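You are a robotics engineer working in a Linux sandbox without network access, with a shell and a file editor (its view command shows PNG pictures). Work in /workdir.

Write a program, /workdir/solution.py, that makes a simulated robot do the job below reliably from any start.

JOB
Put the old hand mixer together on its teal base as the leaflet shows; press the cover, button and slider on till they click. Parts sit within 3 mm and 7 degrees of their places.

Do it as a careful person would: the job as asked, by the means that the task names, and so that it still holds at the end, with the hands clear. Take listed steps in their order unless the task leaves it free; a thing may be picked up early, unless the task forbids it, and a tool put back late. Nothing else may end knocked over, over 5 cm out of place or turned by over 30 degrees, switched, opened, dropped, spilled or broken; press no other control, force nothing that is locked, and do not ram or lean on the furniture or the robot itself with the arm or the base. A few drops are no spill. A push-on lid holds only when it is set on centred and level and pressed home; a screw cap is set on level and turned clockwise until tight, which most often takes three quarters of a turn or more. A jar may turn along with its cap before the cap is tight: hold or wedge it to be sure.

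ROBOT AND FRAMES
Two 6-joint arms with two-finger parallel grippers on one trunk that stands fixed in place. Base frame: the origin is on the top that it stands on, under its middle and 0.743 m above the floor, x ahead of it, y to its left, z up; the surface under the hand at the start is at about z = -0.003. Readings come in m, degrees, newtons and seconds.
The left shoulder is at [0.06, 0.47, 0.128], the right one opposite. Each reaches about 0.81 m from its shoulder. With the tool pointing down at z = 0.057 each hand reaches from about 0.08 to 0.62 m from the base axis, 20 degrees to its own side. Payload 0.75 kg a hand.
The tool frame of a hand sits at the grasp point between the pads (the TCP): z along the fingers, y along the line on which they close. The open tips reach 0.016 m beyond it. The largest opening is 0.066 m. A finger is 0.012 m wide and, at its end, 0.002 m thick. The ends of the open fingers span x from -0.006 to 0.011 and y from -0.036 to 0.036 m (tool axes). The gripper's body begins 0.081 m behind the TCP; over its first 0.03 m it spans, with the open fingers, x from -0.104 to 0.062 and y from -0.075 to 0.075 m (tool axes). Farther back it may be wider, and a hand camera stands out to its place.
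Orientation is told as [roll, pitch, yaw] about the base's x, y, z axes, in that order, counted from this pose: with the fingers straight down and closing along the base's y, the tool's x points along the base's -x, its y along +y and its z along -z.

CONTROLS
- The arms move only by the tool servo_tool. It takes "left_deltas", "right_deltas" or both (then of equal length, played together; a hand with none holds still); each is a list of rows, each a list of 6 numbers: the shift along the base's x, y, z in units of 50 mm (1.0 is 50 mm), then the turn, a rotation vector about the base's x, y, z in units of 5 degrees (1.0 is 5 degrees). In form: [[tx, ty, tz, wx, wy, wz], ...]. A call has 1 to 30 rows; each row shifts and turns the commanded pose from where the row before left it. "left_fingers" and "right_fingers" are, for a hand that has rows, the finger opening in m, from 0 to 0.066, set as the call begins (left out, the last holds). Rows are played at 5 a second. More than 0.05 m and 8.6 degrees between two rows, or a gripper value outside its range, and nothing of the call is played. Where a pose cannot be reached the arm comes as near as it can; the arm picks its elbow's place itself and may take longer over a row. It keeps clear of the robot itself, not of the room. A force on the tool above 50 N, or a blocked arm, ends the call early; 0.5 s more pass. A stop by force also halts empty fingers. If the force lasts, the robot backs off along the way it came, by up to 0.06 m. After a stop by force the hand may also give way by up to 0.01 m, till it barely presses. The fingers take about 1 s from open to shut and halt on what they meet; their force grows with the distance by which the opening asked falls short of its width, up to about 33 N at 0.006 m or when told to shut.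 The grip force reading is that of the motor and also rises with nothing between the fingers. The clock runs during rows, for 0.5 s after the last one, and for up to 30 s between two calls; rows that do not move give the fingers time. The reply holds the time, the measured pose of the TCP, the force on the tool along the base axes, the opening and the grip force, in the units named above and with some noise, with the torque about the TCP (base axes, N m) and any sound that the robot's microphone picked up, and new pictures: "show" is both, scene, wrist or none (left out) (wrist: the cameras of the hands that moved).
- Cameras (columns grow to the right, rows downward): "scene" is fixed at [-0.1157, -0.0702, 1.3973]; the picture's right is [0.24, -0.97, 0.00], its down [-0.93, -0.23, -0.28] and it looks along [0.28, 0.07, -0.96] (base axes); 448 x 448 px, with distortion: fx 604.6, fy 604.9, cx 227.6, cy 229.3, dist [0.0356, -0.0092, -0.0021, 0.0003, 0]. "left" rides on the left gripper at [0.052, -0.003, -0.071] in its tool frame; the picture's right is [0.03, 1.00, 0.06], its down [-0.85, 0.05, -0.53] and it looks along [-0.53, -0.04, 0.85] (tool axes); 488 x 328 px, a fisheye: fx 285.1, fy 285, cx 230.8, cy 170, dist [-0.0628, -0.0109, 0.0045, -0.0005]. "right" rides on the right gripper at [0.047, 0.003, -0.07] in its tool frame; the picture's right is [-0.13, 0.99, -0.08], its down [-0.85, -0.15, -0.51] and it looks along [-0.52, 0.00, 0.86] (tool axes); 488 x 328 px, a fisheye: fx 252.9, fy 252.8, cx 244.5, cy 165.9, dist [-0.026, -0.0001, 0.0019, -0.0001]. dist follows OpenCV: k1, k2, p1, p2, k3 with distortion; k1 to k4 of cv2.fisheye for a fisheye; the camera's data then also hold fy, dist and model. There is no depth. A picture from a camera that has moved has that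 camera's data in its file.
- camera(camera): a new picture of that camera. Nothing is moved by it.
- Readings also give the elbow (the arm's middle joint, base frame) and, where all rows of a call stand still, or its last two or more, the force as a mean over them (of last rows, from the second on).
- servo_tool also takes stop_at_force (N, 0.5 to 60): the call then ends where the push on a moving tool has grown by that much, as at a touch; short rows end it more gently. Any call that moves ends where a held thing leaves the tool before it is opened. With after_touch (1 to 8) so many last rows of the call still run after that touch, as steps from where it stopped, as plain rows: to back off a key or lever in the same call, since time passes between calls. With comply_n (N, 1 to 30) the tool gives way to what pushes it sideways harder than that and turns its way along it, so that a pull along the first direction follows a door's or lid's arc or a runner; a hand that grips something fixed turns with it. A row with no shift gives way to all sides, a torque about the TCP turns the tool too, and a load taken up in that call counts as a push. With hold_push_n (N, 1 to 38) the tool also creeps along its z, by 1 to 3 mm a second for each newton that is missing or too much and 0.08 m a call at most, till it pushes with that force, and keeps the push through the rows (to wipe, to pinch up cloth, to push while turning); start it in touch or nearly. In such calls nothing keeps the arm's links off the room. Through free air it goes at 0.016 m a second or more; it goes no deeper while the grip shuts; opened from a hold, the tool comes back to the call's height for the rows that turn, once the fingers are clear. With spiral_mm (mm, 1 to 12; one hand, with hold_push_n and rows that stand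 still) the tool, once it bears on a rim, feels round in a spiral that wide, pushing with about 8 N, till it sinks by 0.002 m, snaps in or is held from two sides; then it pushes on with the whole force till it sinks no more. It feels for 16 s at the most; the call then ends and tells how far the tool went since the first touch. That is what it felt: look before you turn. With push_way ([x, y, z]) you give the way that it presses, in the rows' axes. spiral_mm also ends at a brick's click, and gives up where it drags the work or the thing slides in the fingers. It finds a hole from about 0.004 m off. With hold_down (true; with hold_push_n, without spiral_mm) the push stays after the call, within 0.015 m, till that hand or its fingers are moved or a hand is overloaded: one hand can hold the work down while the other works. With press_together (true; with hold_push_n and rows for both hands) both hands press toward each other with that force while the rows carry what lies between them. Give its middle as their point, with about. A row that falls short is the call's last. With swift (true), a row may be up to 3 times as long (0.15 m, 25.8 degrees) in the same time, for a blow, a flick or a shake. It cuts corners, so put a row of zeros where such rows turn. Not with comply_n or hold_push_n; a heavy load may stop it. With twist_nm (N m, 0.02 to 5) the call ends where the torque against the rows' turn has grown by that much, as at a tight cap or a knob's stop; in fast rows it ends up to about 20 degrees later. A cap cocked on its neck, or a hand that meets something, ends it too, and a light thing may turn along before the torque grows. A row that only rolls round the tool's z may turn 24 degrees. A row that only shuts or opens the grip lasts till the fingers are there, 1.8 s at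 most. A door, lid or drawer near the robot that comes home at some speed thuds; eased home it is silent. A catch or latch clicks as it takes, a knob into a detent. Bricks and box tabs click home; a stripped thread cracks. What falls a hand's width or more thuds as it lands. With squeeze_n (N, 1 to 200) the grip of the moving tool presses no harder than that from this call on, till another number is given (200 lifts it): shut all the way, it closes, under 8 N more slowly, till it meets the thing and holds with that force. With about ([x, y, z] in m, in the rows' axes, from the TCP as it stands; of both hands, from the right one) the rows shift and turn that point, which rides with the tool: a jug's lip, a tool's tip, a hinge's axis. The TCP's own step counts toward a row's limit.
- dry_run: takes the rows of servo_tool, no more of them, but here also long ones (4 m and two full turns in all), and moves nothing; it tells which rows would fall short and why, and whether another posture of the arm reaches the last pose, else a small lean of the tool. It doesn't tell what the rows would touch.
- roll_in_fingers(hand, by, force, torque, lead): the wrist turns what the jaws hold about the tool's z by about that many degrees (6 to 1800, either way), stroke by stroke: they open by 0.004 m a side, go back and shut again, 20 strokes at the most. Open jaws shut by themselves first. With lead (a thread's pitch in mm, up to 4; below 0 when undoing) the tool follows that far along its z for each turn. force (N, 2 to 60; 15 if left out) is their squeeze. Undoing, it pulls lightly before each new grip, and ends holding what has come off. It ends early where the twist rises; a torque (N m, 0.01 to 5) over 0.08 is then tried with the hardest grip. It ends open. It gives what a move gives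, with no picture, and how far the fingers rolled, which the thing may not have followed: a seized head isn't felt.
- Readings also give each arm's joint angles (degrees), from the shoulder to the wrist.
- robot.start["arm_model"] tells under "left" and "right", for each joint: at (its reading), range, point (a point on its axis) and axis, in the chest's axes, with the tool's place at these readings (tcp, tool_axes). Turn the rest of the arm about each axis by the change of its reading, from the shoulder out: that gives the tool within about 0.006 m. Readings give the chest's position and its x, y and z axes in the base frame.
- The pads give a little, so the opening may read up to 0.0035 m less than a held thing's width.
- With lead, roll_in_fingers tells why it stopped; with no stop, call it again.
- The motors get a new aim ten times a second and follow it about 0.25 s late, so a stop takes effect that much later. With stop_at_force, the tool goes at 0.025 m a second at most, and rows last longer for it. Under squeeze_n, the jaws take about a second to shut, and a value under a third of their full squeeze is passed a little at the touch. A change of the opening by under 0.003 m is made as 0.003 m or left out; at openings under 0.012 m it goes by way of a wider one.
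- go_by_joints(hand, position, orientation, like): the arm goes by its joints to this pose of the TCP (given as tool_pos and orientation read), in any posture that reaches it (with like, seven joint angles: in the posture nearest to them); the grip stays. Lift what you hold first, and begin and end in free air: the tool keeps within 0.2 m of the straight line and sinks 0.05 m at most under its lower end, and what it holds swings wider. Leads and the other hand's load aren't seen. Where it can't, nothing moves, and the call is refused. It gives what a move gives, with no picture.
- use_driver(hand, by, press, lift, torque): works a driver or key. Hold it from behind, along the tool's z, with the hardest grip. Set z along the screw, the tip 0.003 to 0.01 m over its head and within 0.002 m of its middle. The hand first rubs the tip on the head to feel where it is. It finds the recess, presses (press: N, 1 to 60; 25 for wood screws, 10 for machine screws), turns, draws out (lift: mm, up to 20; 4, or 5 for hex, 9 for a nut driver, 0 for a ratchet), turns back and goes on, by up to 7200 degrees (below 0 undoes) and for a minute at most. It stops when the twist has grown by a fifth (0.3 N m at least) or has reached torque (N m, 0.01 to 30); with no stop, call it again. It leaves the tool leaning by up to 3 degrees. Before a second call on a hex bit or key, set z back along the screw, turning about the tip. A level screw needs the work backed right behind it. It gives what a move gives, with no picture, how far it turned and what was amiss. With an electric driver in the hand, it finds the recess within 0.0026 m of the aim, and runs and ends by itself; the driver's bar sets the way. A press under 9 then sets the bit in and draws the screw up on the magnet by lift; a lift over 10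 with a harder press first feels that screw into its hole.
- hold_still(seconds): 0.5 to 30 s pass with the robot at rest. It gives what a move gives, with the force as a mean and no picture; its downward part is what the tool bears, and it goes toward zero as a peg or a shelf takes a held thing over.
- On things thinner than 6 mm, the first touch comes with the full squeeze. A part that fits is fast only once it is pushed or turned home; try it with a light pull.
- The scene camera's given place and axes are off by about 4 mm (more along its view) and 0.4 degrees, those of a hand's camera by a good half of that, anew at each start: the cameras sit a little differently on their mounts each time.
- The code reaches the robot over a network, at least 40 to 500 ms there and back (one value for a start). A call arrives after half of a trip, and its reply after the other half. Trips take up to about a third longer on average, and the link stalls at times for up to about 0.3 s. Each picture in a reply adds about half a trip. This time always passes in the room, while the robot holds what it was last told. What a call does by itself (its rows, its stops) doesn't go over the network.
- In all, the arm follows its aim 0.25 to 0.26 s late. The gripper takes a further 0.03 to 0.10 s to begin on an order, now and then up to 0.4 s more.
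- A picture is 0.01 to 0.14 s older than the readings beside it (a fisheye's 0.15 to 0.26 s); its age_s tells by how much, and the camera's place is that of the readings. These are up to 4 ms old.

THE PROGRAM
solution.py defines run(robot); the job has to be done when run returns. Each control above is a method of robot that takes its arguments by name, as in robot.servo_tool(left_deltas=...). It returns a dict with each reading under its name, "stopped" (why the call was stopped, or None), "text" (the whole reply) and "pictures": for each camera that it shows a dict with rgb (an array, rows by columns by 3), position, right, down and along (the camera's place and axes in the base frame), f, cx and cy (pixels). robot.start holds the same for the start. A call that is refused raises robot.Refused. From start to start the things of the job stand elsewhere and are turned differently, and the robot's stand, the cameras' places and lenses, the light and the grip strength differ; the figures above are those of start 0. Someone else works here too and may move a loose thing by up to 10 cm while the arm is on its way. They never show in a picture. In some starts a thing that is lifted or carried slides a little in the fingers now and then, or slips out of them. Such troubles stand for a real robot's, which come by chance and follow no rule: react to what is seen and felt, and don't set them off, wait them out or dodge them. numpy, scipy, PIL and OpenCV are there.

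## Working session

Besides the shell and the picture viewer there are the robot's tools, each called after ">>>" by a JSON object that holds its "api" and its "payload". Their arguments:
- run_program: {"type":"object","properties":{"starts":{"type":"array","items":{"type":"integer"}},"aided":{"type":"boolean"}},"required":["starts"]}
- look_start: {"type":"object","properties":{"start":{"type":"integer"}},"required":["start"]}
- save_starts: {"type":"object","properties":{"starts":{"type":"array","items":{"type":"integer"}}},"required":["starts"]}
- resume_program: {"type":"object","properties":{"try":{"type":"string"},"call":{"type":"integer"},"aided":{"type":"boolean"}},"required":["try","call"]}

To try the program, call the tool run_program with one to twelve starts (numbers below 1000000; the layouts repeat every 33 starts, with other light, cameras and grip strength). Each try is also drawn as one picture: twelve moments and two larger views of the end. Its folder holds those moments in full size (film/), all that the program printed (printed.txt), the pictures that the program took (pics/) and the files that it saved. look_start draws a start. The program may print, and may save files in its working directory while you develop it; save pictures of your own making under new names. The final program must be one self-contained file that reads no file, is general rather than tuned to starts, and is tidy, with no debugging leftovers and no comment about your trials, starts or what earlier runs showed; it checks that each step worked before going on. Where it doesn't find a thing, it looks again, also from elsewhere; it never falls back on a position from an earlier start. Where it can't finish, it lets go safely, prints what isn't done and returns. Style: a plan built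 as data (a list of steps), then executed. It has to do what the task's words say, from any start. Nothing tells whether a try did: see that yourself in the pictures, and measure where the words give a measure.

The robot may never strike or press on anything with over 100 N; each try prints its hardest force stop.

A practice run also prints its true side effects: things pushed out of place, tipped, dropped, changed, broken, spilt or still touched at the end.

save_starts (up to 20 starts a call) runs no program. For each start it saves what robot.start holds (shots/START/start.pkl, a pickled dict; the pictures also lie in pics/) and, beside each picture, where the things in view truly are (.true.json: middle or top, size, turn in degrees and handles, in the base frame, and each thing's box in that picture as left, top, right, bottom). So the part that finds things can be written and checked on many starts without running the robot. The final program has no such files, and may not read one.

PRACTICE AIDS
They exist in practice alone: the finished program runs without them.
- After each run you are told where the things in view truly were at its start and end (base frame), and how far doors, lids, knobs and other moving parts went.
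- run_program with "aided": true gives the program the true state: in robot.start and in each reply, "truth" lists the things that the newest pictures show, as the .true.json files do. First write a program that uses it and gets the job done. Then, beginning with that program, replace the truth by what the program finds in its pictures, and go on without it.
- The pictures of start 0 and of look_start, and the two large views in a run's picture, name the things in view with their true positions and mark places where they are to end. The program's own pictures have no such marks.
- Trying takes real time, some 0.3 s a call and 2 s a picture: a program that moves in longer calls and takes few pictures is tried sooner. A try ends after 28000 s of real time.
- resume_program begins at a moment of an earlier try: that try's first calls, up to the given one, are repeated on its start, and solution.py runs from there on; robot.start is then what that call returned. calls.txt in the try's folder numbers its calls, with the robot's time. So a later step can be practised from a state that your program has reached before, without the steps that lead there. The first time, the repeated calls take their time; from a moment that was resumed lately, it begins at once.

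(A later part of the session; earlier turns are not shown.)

View /workdir/v/b.png

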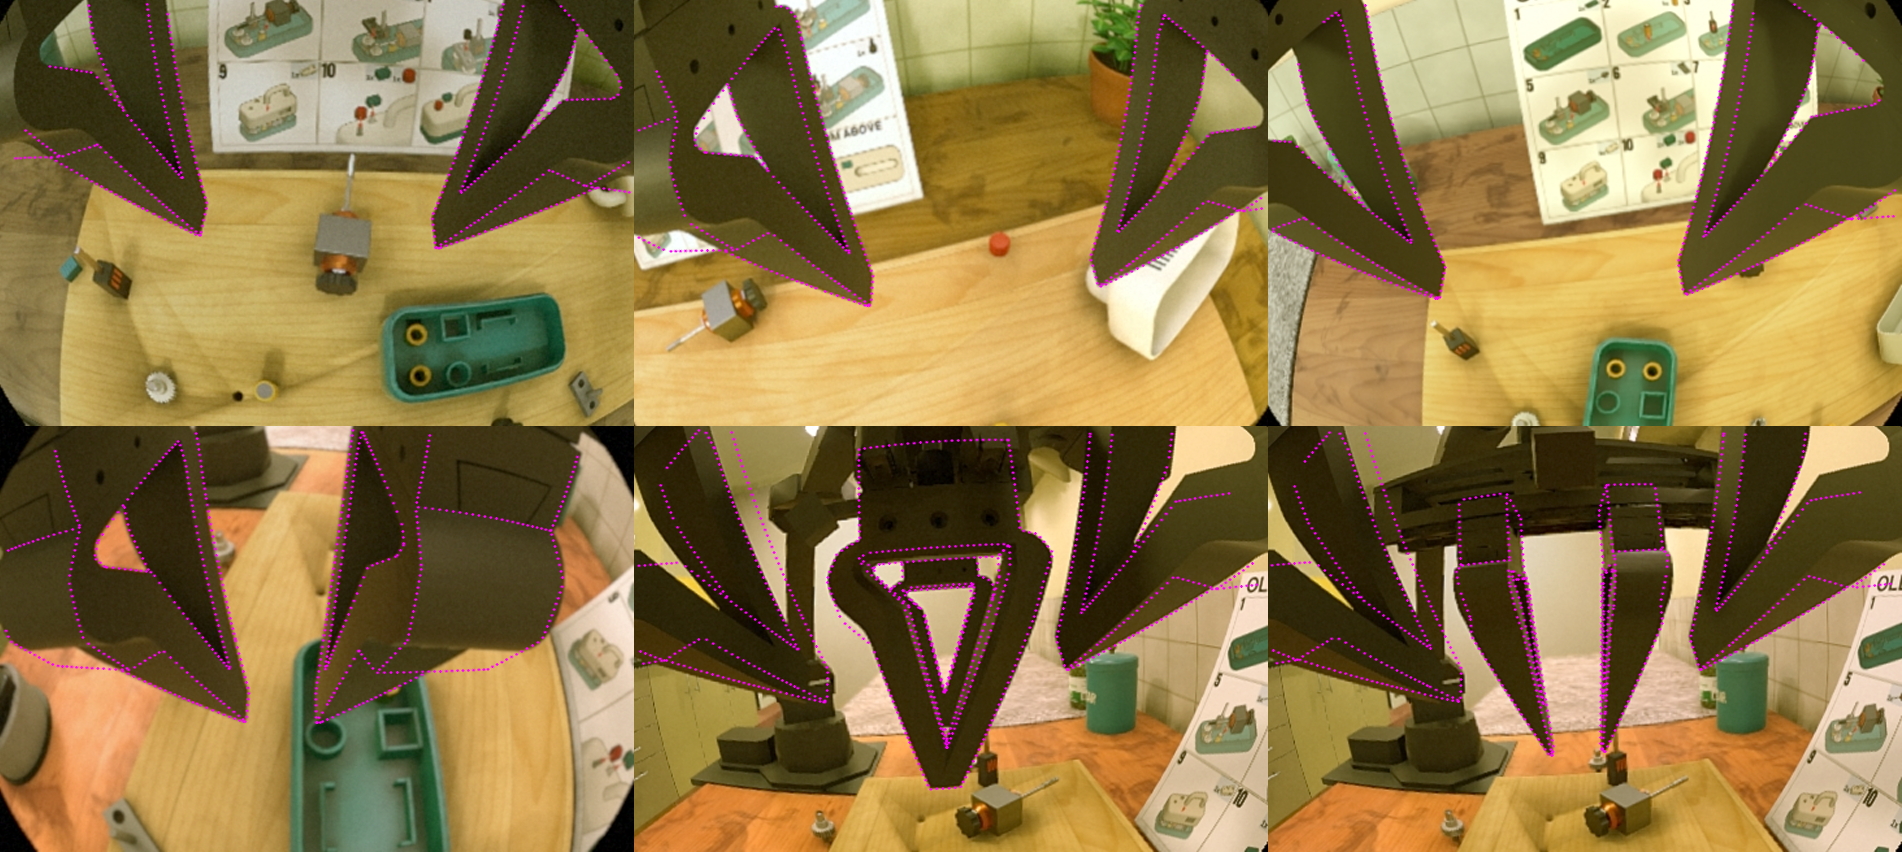

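```bash
cd /workdir && ls -la . dev src runs && wc -l src/* dev/*.py
```

```text
.:
total 52
drwxr-xr-x  9 agent agent 4096 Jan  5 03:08 .
drwxr-xr-x 22 root  root  4096 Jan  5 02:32 ..
drwxr-xr-x  3 agent agent 4096 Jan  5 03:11 dev
-rw-r--r--  1 agent agent  916 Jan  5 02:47 mont.py
drwxr-xr-x  2 agent agent 4096 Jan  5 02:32 pics
drwxr-xr-x 10 agent agent 4096 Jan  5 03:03 runs
drwxr-xr-x 42 agent agent 4096 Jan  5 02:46 shots
-rw-r--r--  1 agent agent  921 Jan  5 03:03 solution.py
drwxr-xr-x  2 agent agent 4096 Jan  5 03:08 src
drwxr-xr-x  3 agent agent 4096 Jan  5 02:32 start0
-rw-r--r--  1 agent agent  711 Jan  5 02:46 tab.py
drwxr-xr-x  2 agent agent 4096 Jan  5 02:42 v

dev:
total 122272
drwxr-xr-x 3 agent agent      4096 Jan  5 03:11 .
drwxr-xr-x 9 agent agent      4096 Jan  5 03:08 ..
drwxr-xr-x 2 agent agent      4096 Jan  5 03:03 __pycache__
-rw-r--r-- 1 agent agent      2094 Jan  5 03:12 dims.json
-rw-r--r-- 1 agent agent      7929 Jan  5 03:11 fit0.py
-rw-r--r-- 1 agent agent      6103 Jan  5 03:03 lib0.py
-rw-r--r-- 1 agent agent      1844 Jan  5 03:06 man1.py
-rw-r--r-- 1 agent agent      6514 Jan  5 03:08 models.py
-rw-r--r-- 1 agent agent      1046 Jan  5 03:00 plot.py
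-rw-r--r-- 1 agent agent       681 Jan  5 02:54 show.py
-rw-r--r-- 1 agent agent       542 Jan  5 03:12 t1.py
-rw-r--r-- 1 agent agent      3790 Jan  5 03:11 t2.py
-rw-r--r-- 1 agent agent 125143769 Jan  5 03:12 v006.pkl

runs:
total 40
drwxr-xr-x 10 agent agent 4096 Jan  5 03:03 .
drwxr-xr-x  9 agent agent 4096 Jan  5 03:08 ..
drwxr-xr-x  3 agent agent 4096 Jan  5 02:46 003_start9
drwxr-xr-x  4 agent agent 4096 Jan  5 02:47 004_start0
drwxr-xr-x  4 agent agent 4096 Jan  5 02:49 005_start0
drwxr-xr-x  4 agent agent 4096 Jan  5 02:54 006_start13
drwxr-xr-x  4 agent agent 4096 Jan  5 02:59 007_start12
drwxr-xr-x  4 agent agent 4096 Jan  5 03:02 008_start23
drwxr-xr-x  4 agent agent 4096 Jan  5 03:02 008_start9
drwxr-xr-x  4 agent agent 4096 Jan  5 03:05 009_start9

src:
total 24
drwxr-xr-x 2 agent agent 4096 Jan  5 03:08 .
drwxr-xr-x 9 agent agent 4096 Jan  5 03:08 ..
-rw-r--r-- 1 agent agent 2096 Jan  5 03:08 a_geometry.py
-rw-r--r-- 1 agent agent 4031 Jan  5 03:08 b_shapes.py
-rw-r--r-- 1 agent agent 5595 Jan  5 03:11 c_view.py
   91 src/a_geometry.py
   76 src/b_shapes.py
  100 src/c_view.py
  127 dev/fit0.py
  117 dev/lib0.py
   25 dev/man1.py
   69 dev/models.py
   16 dev/plot.py
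   14 dev/show.py
   14 dev/t1.py
   49 dev/t2.py
  698 total
```

```bash
cd /workdir && cat src/a_geometry.py src/b_shapes.py src/c_view.py
```

```text
import base64
import itertools
import zlib

import cv2
import numpy as np
from scipy.spatial import cKDTree
from scipy.spatial.transform import Rotation

MM = 1e-3
UP = np.array([0.0, 0.0, 1.0])
HANDS = ("left", "right")
OTHER = {"left": "right", "right": "left"}
SIDE = {"left": 1, "right": -1}


# ---------------------------------------------------------------- poses (4 x 4, metres, degrees)

def pose(at=(0, 0, 0), axes=None):
    out = np.eye(4)
    out[:3, 3] = at
    if axes is not None:
        out[:3, :3] = axes
    return out


def shift(x=0.0, y=0.0, z=0.0):
    return pose((x, y, z))


def _plane_turn(i, j, degrees):
    out = np.eye(4)
    out[i, i] = out[j, j] = np.cos(np.radians(degrees))
    out[j, i] = np.sin(np.radians(degrees))
    out[i, j] = -out[j, i]
    return out


def rx(degrees):
    return _plane_turn(1, 2, degrees)


def ry(degrees):
    return _plane_turn(2, 0, degrees)


def rz(degrees):
    return _plane_turn(0, 1, degrees)


def rotation(vector):
    return cv2.Rodrigues(np.radians(np.asarray(vector, float)))[0]


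def rotation_vector(matrix):
    return Rotation.from_matrix(matrix[:3, :3]).as_rotvec(degrees=True)


def inv(frame):
    return pose(-frame[:3, 3] @ frame[:3, :3], frame[:3, :3].T)


def apply(frame, points):
    return np.asarray(points) @ frame[:3, :3].T + frame[:3, 3]


def nudged(frame, step):
    """The pose shifted by step[:3] and turned about its own origin by step[3:], in outer axes."""
    return pose(frame[:3, 3] + step[:3], rotation(step[3:]) @ frame[:3, :3])


def step_between(a, b):
    """The step with which nudged() leads from a to b."""
    return np.r_[b[:3, 3] - a[:3, 3], rotation_vector(b[:3, :3] @ a[:3, :3].T)]


def length(vectors):
    return np.linalg.norm(vectors, axis=-1)


def unit(vectors):
    return vectors / (length(vectors)[..., None] + 1e-15)


def angle(a, b):
    return np.degrees(np.arccos(np.clip(unit(a) @ unit(b), -1, 1)))


def swing(a, b):
    """The shortest rotation that takes direction a to direction b."""
    return rotation(unit(np.cross(a, b) + [1e-12, 0, 0]) * angle(a, b))
from a_geometry import *

# ---------------------------------------------------------------- shapes of the things (mm)

(ROOM, PINE, ROBOT, HOLE, SHELL, TRAY, RIM, BRASS, CAN, CAN_TOP, BLOCK, LEVER, CONTACTS, WHEEL, PIN,
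 SPINDLE, STACK, COIL, SHAFT, FAN, PLATE, POST, WIRE, CUP, STEM, HOOD, LINING, HANDLE, KNOB,
 SLIDE) = range(30)


def circle(radius, z, x=0.0, y=0.0, corners=20):
    turn = np.arange(corners) * 2 * np.pi / corners
    radius = radius * (1 + (np.pi / corners) ** 2 / 3)
    return np.c_[x + radius * np.cos(turn), y + radius * np.sin(turn), np.full(corners, z)]


def oblong(half_x, half_y, z, radius=0.0, x=0.0, y=0.0, arc=1):
    """A rectangle whose corners are rounded with `arc` points each."""
    turn = np.radians((np.arange(4)[:, None] + np.linspace(0, 1, arc)) * 90).ravel()
    signs = np.repeat([(1, 1), (-1, 1), (-1, -1), (1, -1)], arc, axis=0)
    flat = signs * (half_x - radius, half_y - radius) + radius * np.c_[np.cos(turn), np.sin(turn)]
    return np.c_[flat + (x, y), np.full(4 * arc, z)]


def lathe(profile, labels, x=0.0, y=0.0, corners=20):
    """A skin: rings, listed from the underside outward, up and inward, and the bands' labels."""
    return np.array([circle(radius, z, x, y, corners) for radius, z in profile]), labels


def prism(profile, labels, x=0.0, y=0.0):
    return np.array([oblong(half_x, half_y, z, 0, x, y) for half_x, half_y, z in profile]), labels


def box(half_x, half_y, low, high, label, x=0.0, y=0.0):
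    return prism([(0, 0, low), (half_x, half_y, low), (half_x, half_y, high), (0, 0, high)], label, x, y)


def casing(profile, labels, corner):
    """A skin with the mixer's outline; the profile is (inset, z), an inset of None the middle."""
    return np.array([oblong(0, 0, z, arc=6) if inset is None else
                     oblong(90 - inset, 40 - inset, z, corner - inset, arc=6) for inset, z in profile]), labels


def moved(frame, skin):
    return apply(frame, skin[0]), skin[1]


class Shape:
    """Labelled triangles and the edges between them, built from skins."""

    def __init__(self, *skins):
        points, faces, labels, edges, flanks, borders = [], [], [], [], [], []
        for rings, bands in skins:
            index = sum(map(len, points)) + np.arange(rings[..., 0].size).reshape(rings.shape[:2])
            after, ahead = np.roll(index, -1, 1), np.roll(rings, -1, 1)
            normal = unit(np.cross(ahead[1:] - rings[:-1], rings[1:] - ahead[:-1]))
            padded = np.concatenate([-normal[:1], normal, -normal[-1:]])
            bands = np.repeat(np.broadcast_to(bands, len(normal))[:, None], rings.shape[1], 1)
            points.append(rings.reshape(-1, 3) * MM)
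            for corners in ((index[:-1], after[:-1], after[1:]), (index[:-1], after[1:], index[1:])):
                faces.append(np.stack(corners, -1).reshape(-1, 3))
                labels.append(bands.ravel())
            edges += [np.stack(ends, -1).reshape(-1, 2) for ends in ((index, after), (index[:-1], index[1:]))]
            flanks += [np.stack(pair, -2).reshape(-1, 2, 3)
                       for pair in ((padded[:-1], padded[1:]), (np.roll(normal, 1, 1), normal))]
            borders += [np.diff(bands, axis=0, prepend=-1, append=-1).ravel() != 0, np.zeros(bands.size, bool)]
        self.points = np.concatenate(points)
        faces, labels, edges, flanks, borders = map(np.concatenate, (faces, labels, edges, flanks, borders))
        a, b, c = self.points[faces].transpose(1, 0, 2)
        area = np.cross(b - a, c - a) / 2
        real = length(area) > 1e-12
        self.faces, self.labels, self.normals, self.areas = faces[real], labels[real], unit(area[real]), length(area[real])
        real = length(self.points[edges[:, 0]] - self.points[edges[:, 1]]) > 1e-5
        self.edges, self.flanks = edges[real], flanks[real]
        self.marked = borders[real] | (self.flanks.prod(1).sum(1) < 0.6)
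        self.middle = (self.points.min(0) + self.points.max(0)) / 2
        self.radius = length(self.points - self.middle).max()
from b_shapes import *

# ---------------------------------------------------------------- cameras and what they would see

class Lens:
    """Maps between a camera's frame and its pixels."""

    def __init__(self, picture):
        self.focal = np.array([picture["f"], picture.get("fy", picture["f"])])
        self.centre = np.array([picture["cx"], picture["cy"]])
        self.dist = np.array(picture.get("dist", np.zeros(5)), float)
        self.fisheye = picture.get("model") == "fisheye"
        self.size = np.array(picture["rgb"].shape[1::-1])

    def pixels(self, points):
        k, flat = self.dist, points[..., :2]
        if self.fisheye:
            across = length(flat) + 1e-12
            off = np.arctan2(across, points[..., 2])
            bent = off * np.polyval([k[3], k[2], k[1], k[0], 1], np.minimum(off, 1.3) ** 2)
            return flat * (bent / across)[..., None] * self.focal + self.centre
        flat = flat / np.maximum(points[..., 2:], 1e-3)
        square = np.minimum((flat ** 2).sum(-1, keepdims=True), 1.5)
        skew = k[[3, 2]]
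        flat = flat * (np.polyval([k[4], k[1], k[0], 1], square) + 2 * (flat @ skew)[..., None]) + skew * square
        return flat * self.focal + self.centre

    def rays(self, pixels):
        aim = (np.asarray(pixels, float) - self.centre) / self.focal
        flat = aim
        for _ in range(8):
            off = length(flat)[..., None]
            parts = (flat * np.sinc(off / np.pi), np.cos(off)) if self.fisheye else (flat, np.ones_like(off))
            rays = np.concatenate(parts, -1)
            flat = flat + aim - (self.pixels(rays) - self.centre) / self.focal
        return unit(rays)

    def shows(self, points, margin=3):
        pixels = self.pixels(points)
        inside = ((pixels > margin) & (pixels < self.size - 1 - margin)).all(-1)
        return inside & (length(pixels - self.centre) < (250 if self.fisheye else np.inf) - margin) & (points[..., 2] > 0.005)


class Stage:
    """Shapes placed in a camera's frame, for casting rays from the camera."""

    def __init__(self, placed):
        self.placed, self.solids = placed, []
        for shape, frame in placed:
            a, b, c = apply(frame, shape.points)[shape.faces].transpose(1, 0, 2)
            sides = np.stack([np.cross(a, b), np.cross(b, c), np.cross(c, a)])
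            volume = (sides[0] * c).sum(1)
            front = np.flatnonzero(volume < -1e-16)
            self.solids.append(((sides[:, front] / volume[front, None]).transpose(0, 2, 1).astype(np.float32),
                                front, apply(frame, shape.middle), shape.radius * length(frame[:3, 0])))

    def cast(self, rays):
        """For unit rays: the distance to what each meets, its number, its label and its normal."""
        nearness, which = np.full(len(rays), 0.01), np.full(len(rays), -1)
        label, normal = np.full(len(rays), ROOM), np.zeros((len(rays), 3))
        for number, ((shape, frame), (sides, front, middle, radius)) in enumerate(zip(self.placed, self.solids)):
            close = np.flatnonzero(middle @ middle - np.maximum(rays @ middle, 0) ** 2 < radius ** 2)
            if not len(close) or not len(front):
                continue
            u, v, w = rays[close].astype(np.float32) @ sides
            hits = (u + v + w) * (np.minimum(np.minimum(u, v), w) > -1e-3)
            face = hits.argmax(1)
            best = hits[np.arange(len(close)), face]
            nearer = best > nearness[close]
            close, face = close[nearer], front[face[nearer]]
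            nearness[close], which[close], label[close] = best[nearer], number, shape.labels[face]
            normal[close] = unit(shape.normals[face] @ frame[:3, :3].T)
        return 1 / nearness, which, label, normal

    def outline(self, number, lens, spacing=3.0, most=900):
        """Points on the visible edges of one shape (in its own frame), their directions along the
        edges, and the labels that lie to either side of them in the picture."""
        shape, frame = self.placed[number]
        start, end = shape.points[shape.edges].transpose(1, 0, 2)
        eye = np.linalg.solve(frame[:3, :3], -frame[:3, 3])
        facing = np.einsum("efk,ek->ef", shape.flanks, eye - start) > 0
        drawn = (facing[:, 0] != facing[:, 1]) | (facing[:, 0] & shape.marked)
        start, end = start[drawn], end[drawn]
        seen = length(unit(start - eye) - unit(end - eye)) * lens.focal[0]
        total = np.cumsum(seen)
        along = np.arange(spacing / 2, total[-1], max(spacing, total[-1] / most))
        edge = np.searchsorted(total, along)
        points = end[edge] + (start - end)[edge] * ((total[edge] - along) / seen[edge])[:, None]
        inside = lens.shows(apply(frame, points))
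        points, tangents = points[inside], unit(end - start)[edge][inside]
        spot = apply(frame, points)
        rays, distance = unit(spot), length(spot)
        aside = unit(np.cross(rays, tangents @ frame[:3, :3].T)) / lens.focal[0]
        rays = np.stack([rays - 0.2 * aside, rays + 0.2 * aside])
        depth, which, label, normal = (np.stack(np.split(found, 2)) for found in self.cast(rays.reshape(-1, 3)))
        touching = (which == number) & (abs(((rays * depth[..., None] - spot) * normal).sum(2)) < 0.3 * MM)
        visible = (touching | (depth > distance - MM)).all(0) & touching.any(0)
        distinct = (label[0] != label[1]) | ((normal[0] * normal[1]).sum(1) < 0.6) | (depth.max(0) > distance + 4 * MM)
        keep = visible & distinct
        return points[keep], tangents[keep], label.T[keep], (which == number).T[keep]
```

```bash
cd /workdir && cat dev/models.py dev/dims.json dev/lib0.py
```

```text
import sys;sys.path[:0]=['/workdir/src']
from b_shapes import *
import json,os
D=dict(
base=dict(cr=20,lo=2.6,li=4.6,zs=26,zt=31,zf=3,bx=-63,by=17.5,bz=17,br=7.5,bi=4.6,bc=5.5,rx=-28.5,ry=-21,rz=16,rr=10.7,ri=8.8,sx=-28.7,sy=21,sa=12.5,sb=11.5,sw=2,sz=21,cx=19.3,ca=20.5,cb=24.5,cw=2,cz=15,cl=7,bb=1.5),
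capacitor=dict(r=8,h=36,rt=6.3),
switch=dict(a=10,b=9,h=40,c=3,d=3,t=88,ca=7,c0=20,c1=33),
gear=dict(rl=4,z0=14,z1=22,rw=13,rh=7,z2=29,rp=4,t=42),
motor=dict(a=18,b=22,h=36.5,zc=18.3,rc=14,rd=10,c1=24,c2=28,rs=2.2,w0=68,rw=3,w1=95,f0=33,f1=40,rf=15),
bridge=dict(a=11,b=27,h=8,by=17.5,rh=5,rp=3.5,t=32),
spring=dict(r=6.5,h=14,ri=4.8),
plunger=dict(r=8.7,h=14,rs=3.7,t=38,ri=4.3,d=11),
cover=dict(cr=20,h=55,fr=10,w=2.4,x0=-10,x1=66,zt=96,br=20,hr=9,hy=9,px=-63,pr=5.5,sx=-28.7,sy=21,sa=6,sb=6,vx=45,va=17,v0=14,v1=32),
button=dict(r=10,h=15,c=1.2,ri=4.3,d=9),
slider=dict(a=11,b=7.5,h=13.5,ia=3.6,ib=3.6,d=9),
finger=dict(t0=8,t1=-3,tz=16,n1x=26,n1z=-31,n2x=34.5,n2z=-41,n3x=36,n3z=-48,n4x=33,n4z=-54,n5x=26,n5z=-57,f1x=-22,f1z=-31,f2x=-27,f2z=-44,f3x=-28,f3z=-52,f4x=-25,f4z=-57,f5x=-20,ax=2.5,az=3,i1x=17,i1z=-37,i2x=24,i2z=-44,i3x=25,i3z=-49,iz=-52,j2x=-18,sl=7,y0=0,yt=1,y1=6,y2=17.5,y3=20.5,y4=21),
board=dict(a=390,b=155,h=18))
if os.path.exists('/workdir/dev/dims.json'):
    for k,v in json.load(open('/workdir/dev/dims.json')).items(): D[k].update({a:b for a,b in v.items() if a in D[k]})
class G:
    def __init__(s,d): s.__dict__.update(d)
def skins(name,d=None):
    g=G(d or D[name.rstrip('2')])
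    if name=='base':
        out=[casing([(None,0),(g.bb,0),(0,g.bb),(0,g.zs),(g.lo,g.zs),(g.lo,g.zt),(g.li,g.zt),(g.li,g.zf),(None,g.zf)],[SHELL]*5+[RIM,TRAY,TRAY],g.cr),
          lathe([(g.rr,g.zf),(g.rr,g.rz),(g.ri,g.rz),(g.ri,g.zf)],[TRAY,RIM,TRAY],g.rx,g.ry),
          prism([(g.sa,g.sb,g.zf),(g.sa,g.sb,g.sz),(g.sa-g.sw,g.sb-g.sw,g.sz),(g.sa-g.sw,g.sb-g.sw,g.zf)],[TRAY,RIM,TRAY],g.sx,g.sy)]
        for s in(1,-1):
            out.append(lathe([(g.br,g.zf),(g.br,g.bz),(g.bc,g.bz),(g.bi,g.bz-1),(g.bi,g.zf),(0,g.zf+.1)],[TRAY,BRASS,BRASS,HOLE,HOLE],g.bx,s*g.by))
            out.append(box(g.ca,g.cw/2,g.zf,g.cz,[TRAY,TRAY,RIM],g.cx,s*(g.cb-g.cw/2)))
            for e in(1,-1): out.append(box(g.cw/2,g.cl/2,g.zf,g.cz,[TRAY,TRAY,RIM],g.cx+e*(g.ca-g.cw/2),s*(g.cb-g.cl/2)))
        return out
    if name=='capacitor': return [lathe([(0,0),(g.r,0),(g.r,g.h-.7),(g.rt,g.h),(0,g.h)],[CAN,CAN,CAN,CAN_TOP])]
    if name=='switch': return [prism([(0,0,0),(g.a,g.b,0),(g.a,g.b,g.h),(g.c,g.d,g.h),(g.c,g.d,g.t),(0,0,g.t)],[BLOCK]*3+[LEVER]*2),box(g.ca,.15,g.c0,g.c1,CONTACTS,0,-g.b)]
    if name=='gear': return [lathe([(0,0),(g.rl-.8,0),(g.rl,.8),(g.rl,g.z0),(g.rw,g.z0),(g.rw,g.z1),(g.rh,g.z1),(g.rh,g.z2),(g.rp,g.z2),(g.rp,g.t-.8),(g.rp-.8,g.t),(0,g.t)],[SPINDLE]*3+[WHEEL]*5+[PIN]*3,corners=16)]
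    if name=='motor':
        F=shift(z=g.zc)@ry(90)
        return [box(g.a,g.b,0,g.h,STACK),moved(F,lathe([(0,-g.w1),(g.rw,-g.w1),(g.rw,-g.w0),(g.rs,-g.w0),(g.rs,-g.c2),(g.rd,-g.c2),(g.rc,-g.c1),(g.rc,-g.a)],[SHAFT]*4+[COIL]*3,corners=14)),
           moved(F,lathe([(g.rc,g.a),(g.rc,g.c1),(g.rd,g.c2),(g.rs,g.c2),(g.rs,g.f0),(g.rf,g.f0),(g.rf,g.f1),(0,g.f1)],[COIL]*3+[FAN]*4,corners=14))]
    if name=='bridge':
        out=[lathe([(g.rp,g.h),(g.rp,g.t-.7),(g.rp-.7,g.t),(0,g.t)],POST,corners=16)]
        for s in(1,-1):
            o=lambda z:oblong(g.a,g.b/2,z,0,0,s*g.b/2,6);i=lambda z:oblong(g.rh,g.rh,z,g.rh,0,s*g.by,6)
            out.append((np.array([i(0),o(0),o(g.h),i(g.h),i(0)]),[PLATE]*3+[HOLE]))
        return out
    if name=='spring': return [lathe([(g.ri,0),(g.r,0),(g.r,g.h),(g.ri,g.h),(g.ri,0)],WIRE,corners=16)]
    if name=='plunger': return [lathe([(0,g.d),(g.ri,g.d),(g.ri,0),(g.r,0),(g.r,g.h),(g.rs,g.h),(g.rs,g.t-.7),(g.rs-.7,g.t),(0,g.t)],[HOLE]*2+[CUP]*3+[STEM]*3,corners=16)]
    if name=='button': return [lathe([(0,g.d),(g.ri,g.d),(g.ri,0),(g.r,0),(g.r,g.h-g.c),(g.r-2*g.c,g.h),(0,g.h)],[HOLE]*2+[KNOB]*4)]
    if name=='slider': return [prism([(0,0,g.d),(g.ia,g.ib,g.d),(g.ia,g.ib,0),(g.a,g.b,0),(g.a,g.b,g.h),(0,0,g.h)],[HOLE]*2+[SLIDE]*3)]
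    if name=='board': return [box(g.a,g.b,-g.h,0,[ROOM,ROOM,PINE])]
    if name=='cover':
        a=np.radians([0,22.5,45,67.5,90]);fil=[(g.fr*(1-np.cos(t)),g.h-g.fr*(1-np.sin(t))) for t in a]
        ring=circle(1,0,corners=12)*(g.hr,g.hy,1)
        fr=[shift(g.x0,0,g.h)]+[shift(g.x0+g.br,0,g.zt-g.br)@ry(t)@shift(-g.br) for t in(0,22.5,45,67.5,90)]+[shift(g.x1-g.br,0,g.zt-g.br)@ry(90+t)@shift(-g.br) for t in(0,22.5,45,67.5,90)]+[shift(g.x1,0,g.h)@ry(180)]
        return [casing([(None,g.h-g.w),(g.fr,g.h-g.w),(g.w,g.h-g.fr),(g.w,0),(0,0)]+fil+[(None,g.h)],[LINING]*3+[HOOD]*7,g.cr),(np.array([apply(f,ring) for f in fr]),HANDLE),
           lathe([(0,g.h-g.w-.1),(g.pr,g.h-g.w-.1),(g.pr,g.h+.1),(0,g.h+.1)],HOLE,g.px,0,16),box(g.sa,g.sb,g.h-g.w-.1,g.h+.1,HOLE,g.sx,g.sy)]+[box(g.va,.1,g.v0,g.v1,HOLE,g.vx,s*40) for s in(1,-1)]
    if name.startswith('finger'):
        ap=(g.ax,g.az);k=(g.tz-g.az)/(g.tz-g.n1z);m=(g.tz-g.az)/(g.tz-g.f1z);j=(g.az-g.f1z)/(g.az-g.f2z-(-2))
        O=[(g.t0,g.tz),(g.t0+k*(g.n1x-g.t0),g.az),(g.n1x,g.n1z),(g.n2x,g.n2z),(g.n3x,g.n3z),(g.n4x,g.n4z),(g.n5x,g.n5z),(g.n5x,-81),(g.f5x,-81),(g.f5x,g.f4z-1),(g.f4x,g.f4z),(g.f3x,g.f3z),(g.f2x,g.f2z),(g.f1x,g.f1z),(g.t1+m*(g.f1x-g.t1),g.az),(g.t1,g.tz),(g.t0,g.tz)]
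        I=[ap,ap,(g.i1x,g.i1z),(g.i2x,g.i2z),(g.i3x,g.i3z),(g.i3x-2,g.iz),(g.i3x-3,g.iz),(g.i3x-3,g.iz),(g.j2x,g.iz),(g.j2x,g.iz),(g.j2x,g.iz),(g.j2x,g.iz),(g.j2x,g.f2z-2),(g.ax+j*(g.j2x-g.ax),g.f1z),ap,ap,ap]
        yi=lambda z:g.y0+(g.tz-max(z,-57))*g.sl/100;yo=lambda z:np.interp(-z,[-g.tz,-g.az,31,42,50],[g.yt,g.y1,g.y2,g.y3,g.y4])
        R=np.array([[(o[0],yi(o[1]),o[1]),(i[0],yi(i[1]),i[1]),(i[0],yo(i[1]),i[1]),(o[0],yo(o[1]),o[1])] for o,i in zip(O,I)])
        return [(R,ROBOT)] if name=='finger' else [(R[:,::-1]*(1,-1,1),ROBOT)]
def make(name,d=None): return Shape(*skins(name,d))
def verts(name,d): return np.concatenate([s[0].reshape(-1,3) for s in skins(name,d)])*MM
NAMES={'mixer base':'base','mixer motor':'motor','capacitor':'capacitor','switch block':'switch','gear spindle':'gear','gear bridge':'bridge','eject spring':'spring','eject plunger':'plunger','mixer cover':'cover','eject button':'button','speed slider':'slider','pine work board':'board'}
if __name__=='__main__':
    for n in list(D)+['finger2']:
        s=make(n);a=s.points[s.faces];print(n,len(s.faces),len(s.edges),'vol',round(np.einsum('ij,ij',a[:,0],np.cross(a[:,1],a[:,2]))/6e-9))
{"base": {"cr": 22.09, "lo": 4.25, "li": 5.92, "zs": 25.28, "zt": 30.5, "zf": 3.92, "bx": -60.55, "by": 17.57, "bz": 17.49, "br": 8.64, "bi": 4.69, "bc": 5.38, "rx": -26.58, "ry": -21.1, "rz": 17.3, "rr": 11.29, "ri": 9.02, "sx": -26.36, "sy": 20.95, "sa": 12.81, "sb": 11.74, "sw": 2.41, "sz": 21.35, "cx": 21.57, "ca": 19.83, "cb": 24.79, "cw": 2.21, "cz": 15.33, "cl": 7.86, "bb": 2.51}, "capacitor": {"r": 7.6, "h": 36.33, "rt": 6.12}, "switch": {"a": 9.75, "b": 8.85, "h": 43.02, "c": 2.68, "d": 1.86, "t": 88.02, "ca": 7.21, "c0": 23.17, "c1": 33.32}, "gear": {"rl": 4.0, "z0": 13.72, "z1": 21.69, "rw": 13.39, "rh": 6.85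, "z2": 29.89, "rp": 4.23, "t": 40.83}, "motor": {"a": 16.8, "b": 21.75, "h": 35.68, "zc": 17.96, "rc": 14.78, "rd": 9.9, "c1": 23.34, "c2": 27.55, "rs": 0.93, "w0": 68.53, "rw": 2.24, "w1": 93.32, "f0": 33.01, "f1": 40.72, "rf": 16.2}, "bridge": {"a": 10.86, "b": 26.9, "h": 7.44, "by": 17.47, "rh": 5.0, "rp": 3.37, "t": 31.38}, "spring": {"r": 5.74, "h": 13.8, "ri": 5.27}, "plunger": {"r": 8.81, "h": 13.75, "rs": 3.78, "t": 37.6, "ri": 4.3, "d": 11.0}, "cover": {"cr": 21.46, "h": 52.05, "fr": 10.45, "w": 2.4, "x0": -3.11, "x1": 69.81, "zt": 92.37, "br": 22.63, "hr": 9.45, "hy": 9.34, "px": -59.93, "pr": 5.27, "sx": -26.77, "sy": 20.99, "sa": 5.7, "sb": 5.1, "vx": 45.16, "va": 15.19, "v0": 13.89, "v1": 33.63}, "button": {"r": 9.2, "h": 16.19, "c": 0.05, "ri": 4.3, "d": 9.0}, "slider": {"a": 10.83, "b": 6.97, "h": 12.85, "ia": 3.6, "ib": 3.6, "d": 9.0}, "finger": {"t0": 10.01, "t1": -0.02, "tz": 18.21, "n1x": 19.46, "n1z": -31.18, "n2x": 27.21, "n2z": -37.55, "n3x": 29.79, "n3z": -47.52, "n4x": 26.29, "n4z": -53.62, "n5x": 20.56, "n5z": -56.4, "f1x": -19.97, "f1z": -35.26, "f2x": -23.6, "f2z": -45.12, "f3x": -25.2, "f3z": -50.44, "f4x": -21.74, "f4z": -55.16, "f5x": -17.53, "ax": 3.45, "az": 0.89, "i1x": 11.57, "i1z": -40.55, "i2x": 20.15, "i2z": -49.65, "i3x": 20.89, "i3z": -51.92, "iz": -52.88, "j2x": -14.58, "sl": 10.58, "y0": -0.12, "yt": 1.02, "y1": 8.83, "y2": 23.63, "y3": 19.71, "y4": 25.52}, "board": {"a": 390.0, "b": 155.0, "h": 18.0}}import numpy as np, pickle, time
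from scipy.spatial.transform import Rotation as Rot
R0=np.diag([-1.,1,-1])
def eul(rpy): return Rot.from_euler('xyz',rpy,degrees=True).as_matrix()@R0
def T(p,R=np.eye(3)):
    M=np.eye(4);M[:3,:3]=R;M[:3,3]=p;return M
def tool(r,h): return T(r[h+'_tool_pos'],eul(r[h+'_orientation']))
def camT(p): return T(p['position'],np.array([p['right'],p['down'],p['along']]).T)
def Rz(a): return Rot.from_euler('z',a,degrees=True).as_matrix()
def Ry(a): return Rot.from_euler('y',a,degrees=True).as_matrix()
def Rx(a): return Rot.from_euler('x',a,degrees=True).as_matrix()
L1=np.hypot(.3,.06);A1=np.degrees(np.arctan2(.06,.3));L2=.3;L3=.1997
F=np.array([[0,0,1.],[0,1,0],[-1,0,0]])
MY=np.diag([1.,-1,1])
def ik(h,M):
    p,R=M[:3,3],M[:3,:3]
    if h=='left': p=MY@p;R=MY@R@MY
    w=p-L3*R[:,2]-[.06,-.47,.128]
    d=np.linalg.norm(w)
    if d>L1+L2-1e-4: return None
    q1=np.degrees(np.arctan2(w[1],w[0]))
    a=np.degrees(np.arctan2(np.hypot(w[0],w[1]),w[2])-np.arccos((L1**2+d*d-L2**2)/(2*L1*d)))
    e=180-np.degrees(np.arccos((L1**2+L2**2-d*d)/(2*L1*L2)))
    q2=a-A1;q3=e+A1
    W=(Rz(q1)@Ry(q2+q3-90)).T@R@F.T
    q4,q5,q6=Rot.from_matrix(W).as_euler('XYX',degrees=True)
    return np.array([q1,q2,q3,q4,q5,q6])
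def fk(h,q):
    R=Rz(q[0])@Ry(q[1]); p=np.array([.06,-.47,.128])+R@[.06,0,.3]
    R=R@Ry(q[2]-90); p=p+R@[L2,0,0]
    R=R@Rx(q[3])@Ry(q[4])@Rx(q[5]); p=p+R@[L3,0,0]; R=R@F
    if h=='left': p=MY@p;R=MY@R@MY
    return T(p,R)
LO=np.array([-170,-100,22,-170,5,-170]);HI=np.array([170,68,172,170,124,170])
def ok(h,M):
    q=ik(h,M); return q is not None and (q>LO).all() and (q<HI).all()
def joints(r,h): return np.delete(r[h+'_joint angles'],2)
class Bot:
    def __init__(s,robot):
        s.robot=robot;s.r=robot.start;s.cmd={h:tool(s.r,h) for h in('left','right')};s.log=[('start',{},s.r,None)]
        s.mount={h:np.linalg.inv(tool(s.r,h))@camT(s.r['pictures'][h]) for h in s.cmd}
    def call(s,name,tag=None,**k):
        r=getattr(s.robot,name)(**k); s.log.append((tag,k,r,dict(s.cmd)))
        if 'left_tool_pos' in r: s.r=r
        return r
    def move(s,h,M,tag=None,step=.03,still=2,**k):
        if not ok(h,M): print('unreachable',tag,h,M[:3,3].round(3),ik(h,M)); return None
        C=s.cmd[h]
        dp=M[:3,3]-C[:3,3]; dw=Rot.from_matrix(M[:3,:3]@C[:3,:3].T).as_rotvec(degrees=True)
        n=min(30-still,int(max(np.linalg.norm(dp)/step,np.linalg.norm(dw)/7))+1)
        rows=[list(dp/n/0.05)+list(dw/n/5)]*n+[[0]*6]*still
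        s.cmd[h]=M
        r=s.call('servo_tool',tag,**{h+'_deltas':rows},**k)
        if r['stopped']: print('STOP',tag,r['stopped']); s.cmd[h]=tool(r,h)
        return r
    def viewpose(s,h,P,d,rpy,up=0.0):
        R=eul(rpy); v=np.array([0,-up,1]);v=v/np.linalg.norm(v)*d
        return T(np.array(P)-R@(s.mount[h]@[*v,1])[:3],R)
    def save(s): pickle.dump(s.log,open('log.pkl','wb'))
import cv2, json, glob
def proj(p,X,C=None):
    C=camT(p) if C is None else C
    Y=(np.asarray(X)-C[:3,3])@C[:3,:3]; x,y,z=Y[...,0],Y[...,1],Y[...,2]; k=p.get('dist',np.zeros(5))
    if p.get('model')=='fisheye':
        r=np.hypot(x,y)+1e-12;t=np.arctan2(r,z);t2=t*t;s=t*(1+t2*(k[0]+t2*(k[1]+t2*(k[2]+t2*k[3]))))/r;u,v=x*s,y*s
    else:
        x,y=x/z,y/z;r2=x*x+y*y;s=1+r2*(k[0]+r2*(k[1]+r2*k[4]));u=x*s+2*k[2]*x*y+k[3]*(r2+2*x*x);v=y*s+k[2]*(r2+2*y*y)+2*k[3]*x*y
    return np.stack([p['f']*u+p['cx'],p.get('fy',p['f'])*v+p['cy']],-1)
def truth(s):
    seen={}
    for f in glob.glob(f'/workdir/shots/{s}/pics/*.true.json'):
        for t in json.load(open(f))['things']: seen[(t['name'],tuple(t['centre']))]=t
    return list(seen.values())
def box_pts(x,y,z,n=5): return np.stack(np.meshgrid(np.linspace(*x,n),np.linspace(*y,n),np.linspace(*z,3)),-1).reshape(-1,3)
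HAND=np.vstack([box_pts((-.006,.011),(-.036,.036),(-.02,.016)),box_pts((-.02,.02),(-.06,.06),(-.08,-.04)),box_pts((-.104,.07),(-.03,.03),(-.11,-.081),9),box_pts((-.04,.04),(-.075,.075),(-.11,-.081),7),box_pts((.04,.07),(-.015,.015),(-.08,-.065))])
def free(M,things,m=.012):
    X=HAND@M[:3,:3].T+M[:3,3]
    for t in things:
        Y=(X-t['centre'])@Rz(t['yaw']);s=np.array(t['size'])/2
        if t['tilt']: s=np.array([s[0],max(s[1:]),max(s[1:])])*1.2 if 'cover' in t['name'] else np.ones(3)*s.max()
        if 'leaf' in t['name']:
            if ((abs(Y)<s+m).all(1)&(Y[:,1]>-.05+Y[:,2]*.466)).any(): return False
        elif (abs(Y)<s+m).all(1).any(): return False
    return X[:,2].min()>m and np.hypot(X[:,0],X[:,1]).min()>.11
def scan(b,things,names,views,d=.125):
    cur=None
    for t in things:
        if not any(n in t['name'] for n in names): continue
        h='left' if t['centre'][1]>0 else 'right';sg=1 if h=='left' else -1
        if cur!=h:
            o='right' if h=='left' else 'left';b.move(o,T([.3,-sg*.35,.24],eul([0,0,0])),still=0);cur=h
        dd=d+(.04 if max(t['size'])>.1 else 0)
        for pitch,yaw in views:
            for e in np.arange(0,.08,.01):
                M=b.viewpose(h,t['centre'],dd+e,[0,pitch,yaw-sg*40],0.15)
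                if free(M,things) and ok(h,M): break
            else: continue
            U=M.copy();U[2,3]=max(M[2,3],.15)
            if not ok(h,U): continue
            b.move(h,U,still=0,step=.045);b.move(h,M,t['name'],show='wrist',still=3);b.move(h,U,still=0,step=.045)
def qest(r,h):
    M=tool(r,h);q0=joints(r,h);q=q0.copy()
    def res(q):
        A=fk(h,q);return np.r_[(A[:3,3]-M[:3,3])/1e-4,Rot.from_matrix(A[:3,:3]@M[:3,:3].T).as_rotvec(degrees=True)/.04,(q-q0)/.04]
    r0=res(q);J=np.array([(res(q+d)-r0)/.01 for d in np.eye(6)*.01]).T
    return q-np.linalg.lstsq(J,r0,rcond=None)[0]
def jrows(b,h,qs,tag=None,**k):
    rows=[];C=b.cmd[h]
    for q in qs:
        M=fk(h,q);rows.append(list((M[:3,3]-C[:3,3])/.05)+list(Rot.from_matrix(M[:3,:3]@C[:3,:3].T).as_rotvec(degrees=True)/5));C=M
    b.cmd[h]=C
    return b.call('servo_tool',tag,**{h+'_deltas':rows},**k)
def jac(h,q):
    A=fk(h,q);J=[]
    for d in np.eye(6)*1e-3:
        B=fk(h,q+d);J.append(np.r_[B[:3,3]-A[:3,3],Rot.from_matrix(B[:3,:3]@A[:3,:3].T).as_rotvec()]/np.radians(1e-3))
    return np.array(J).T
```

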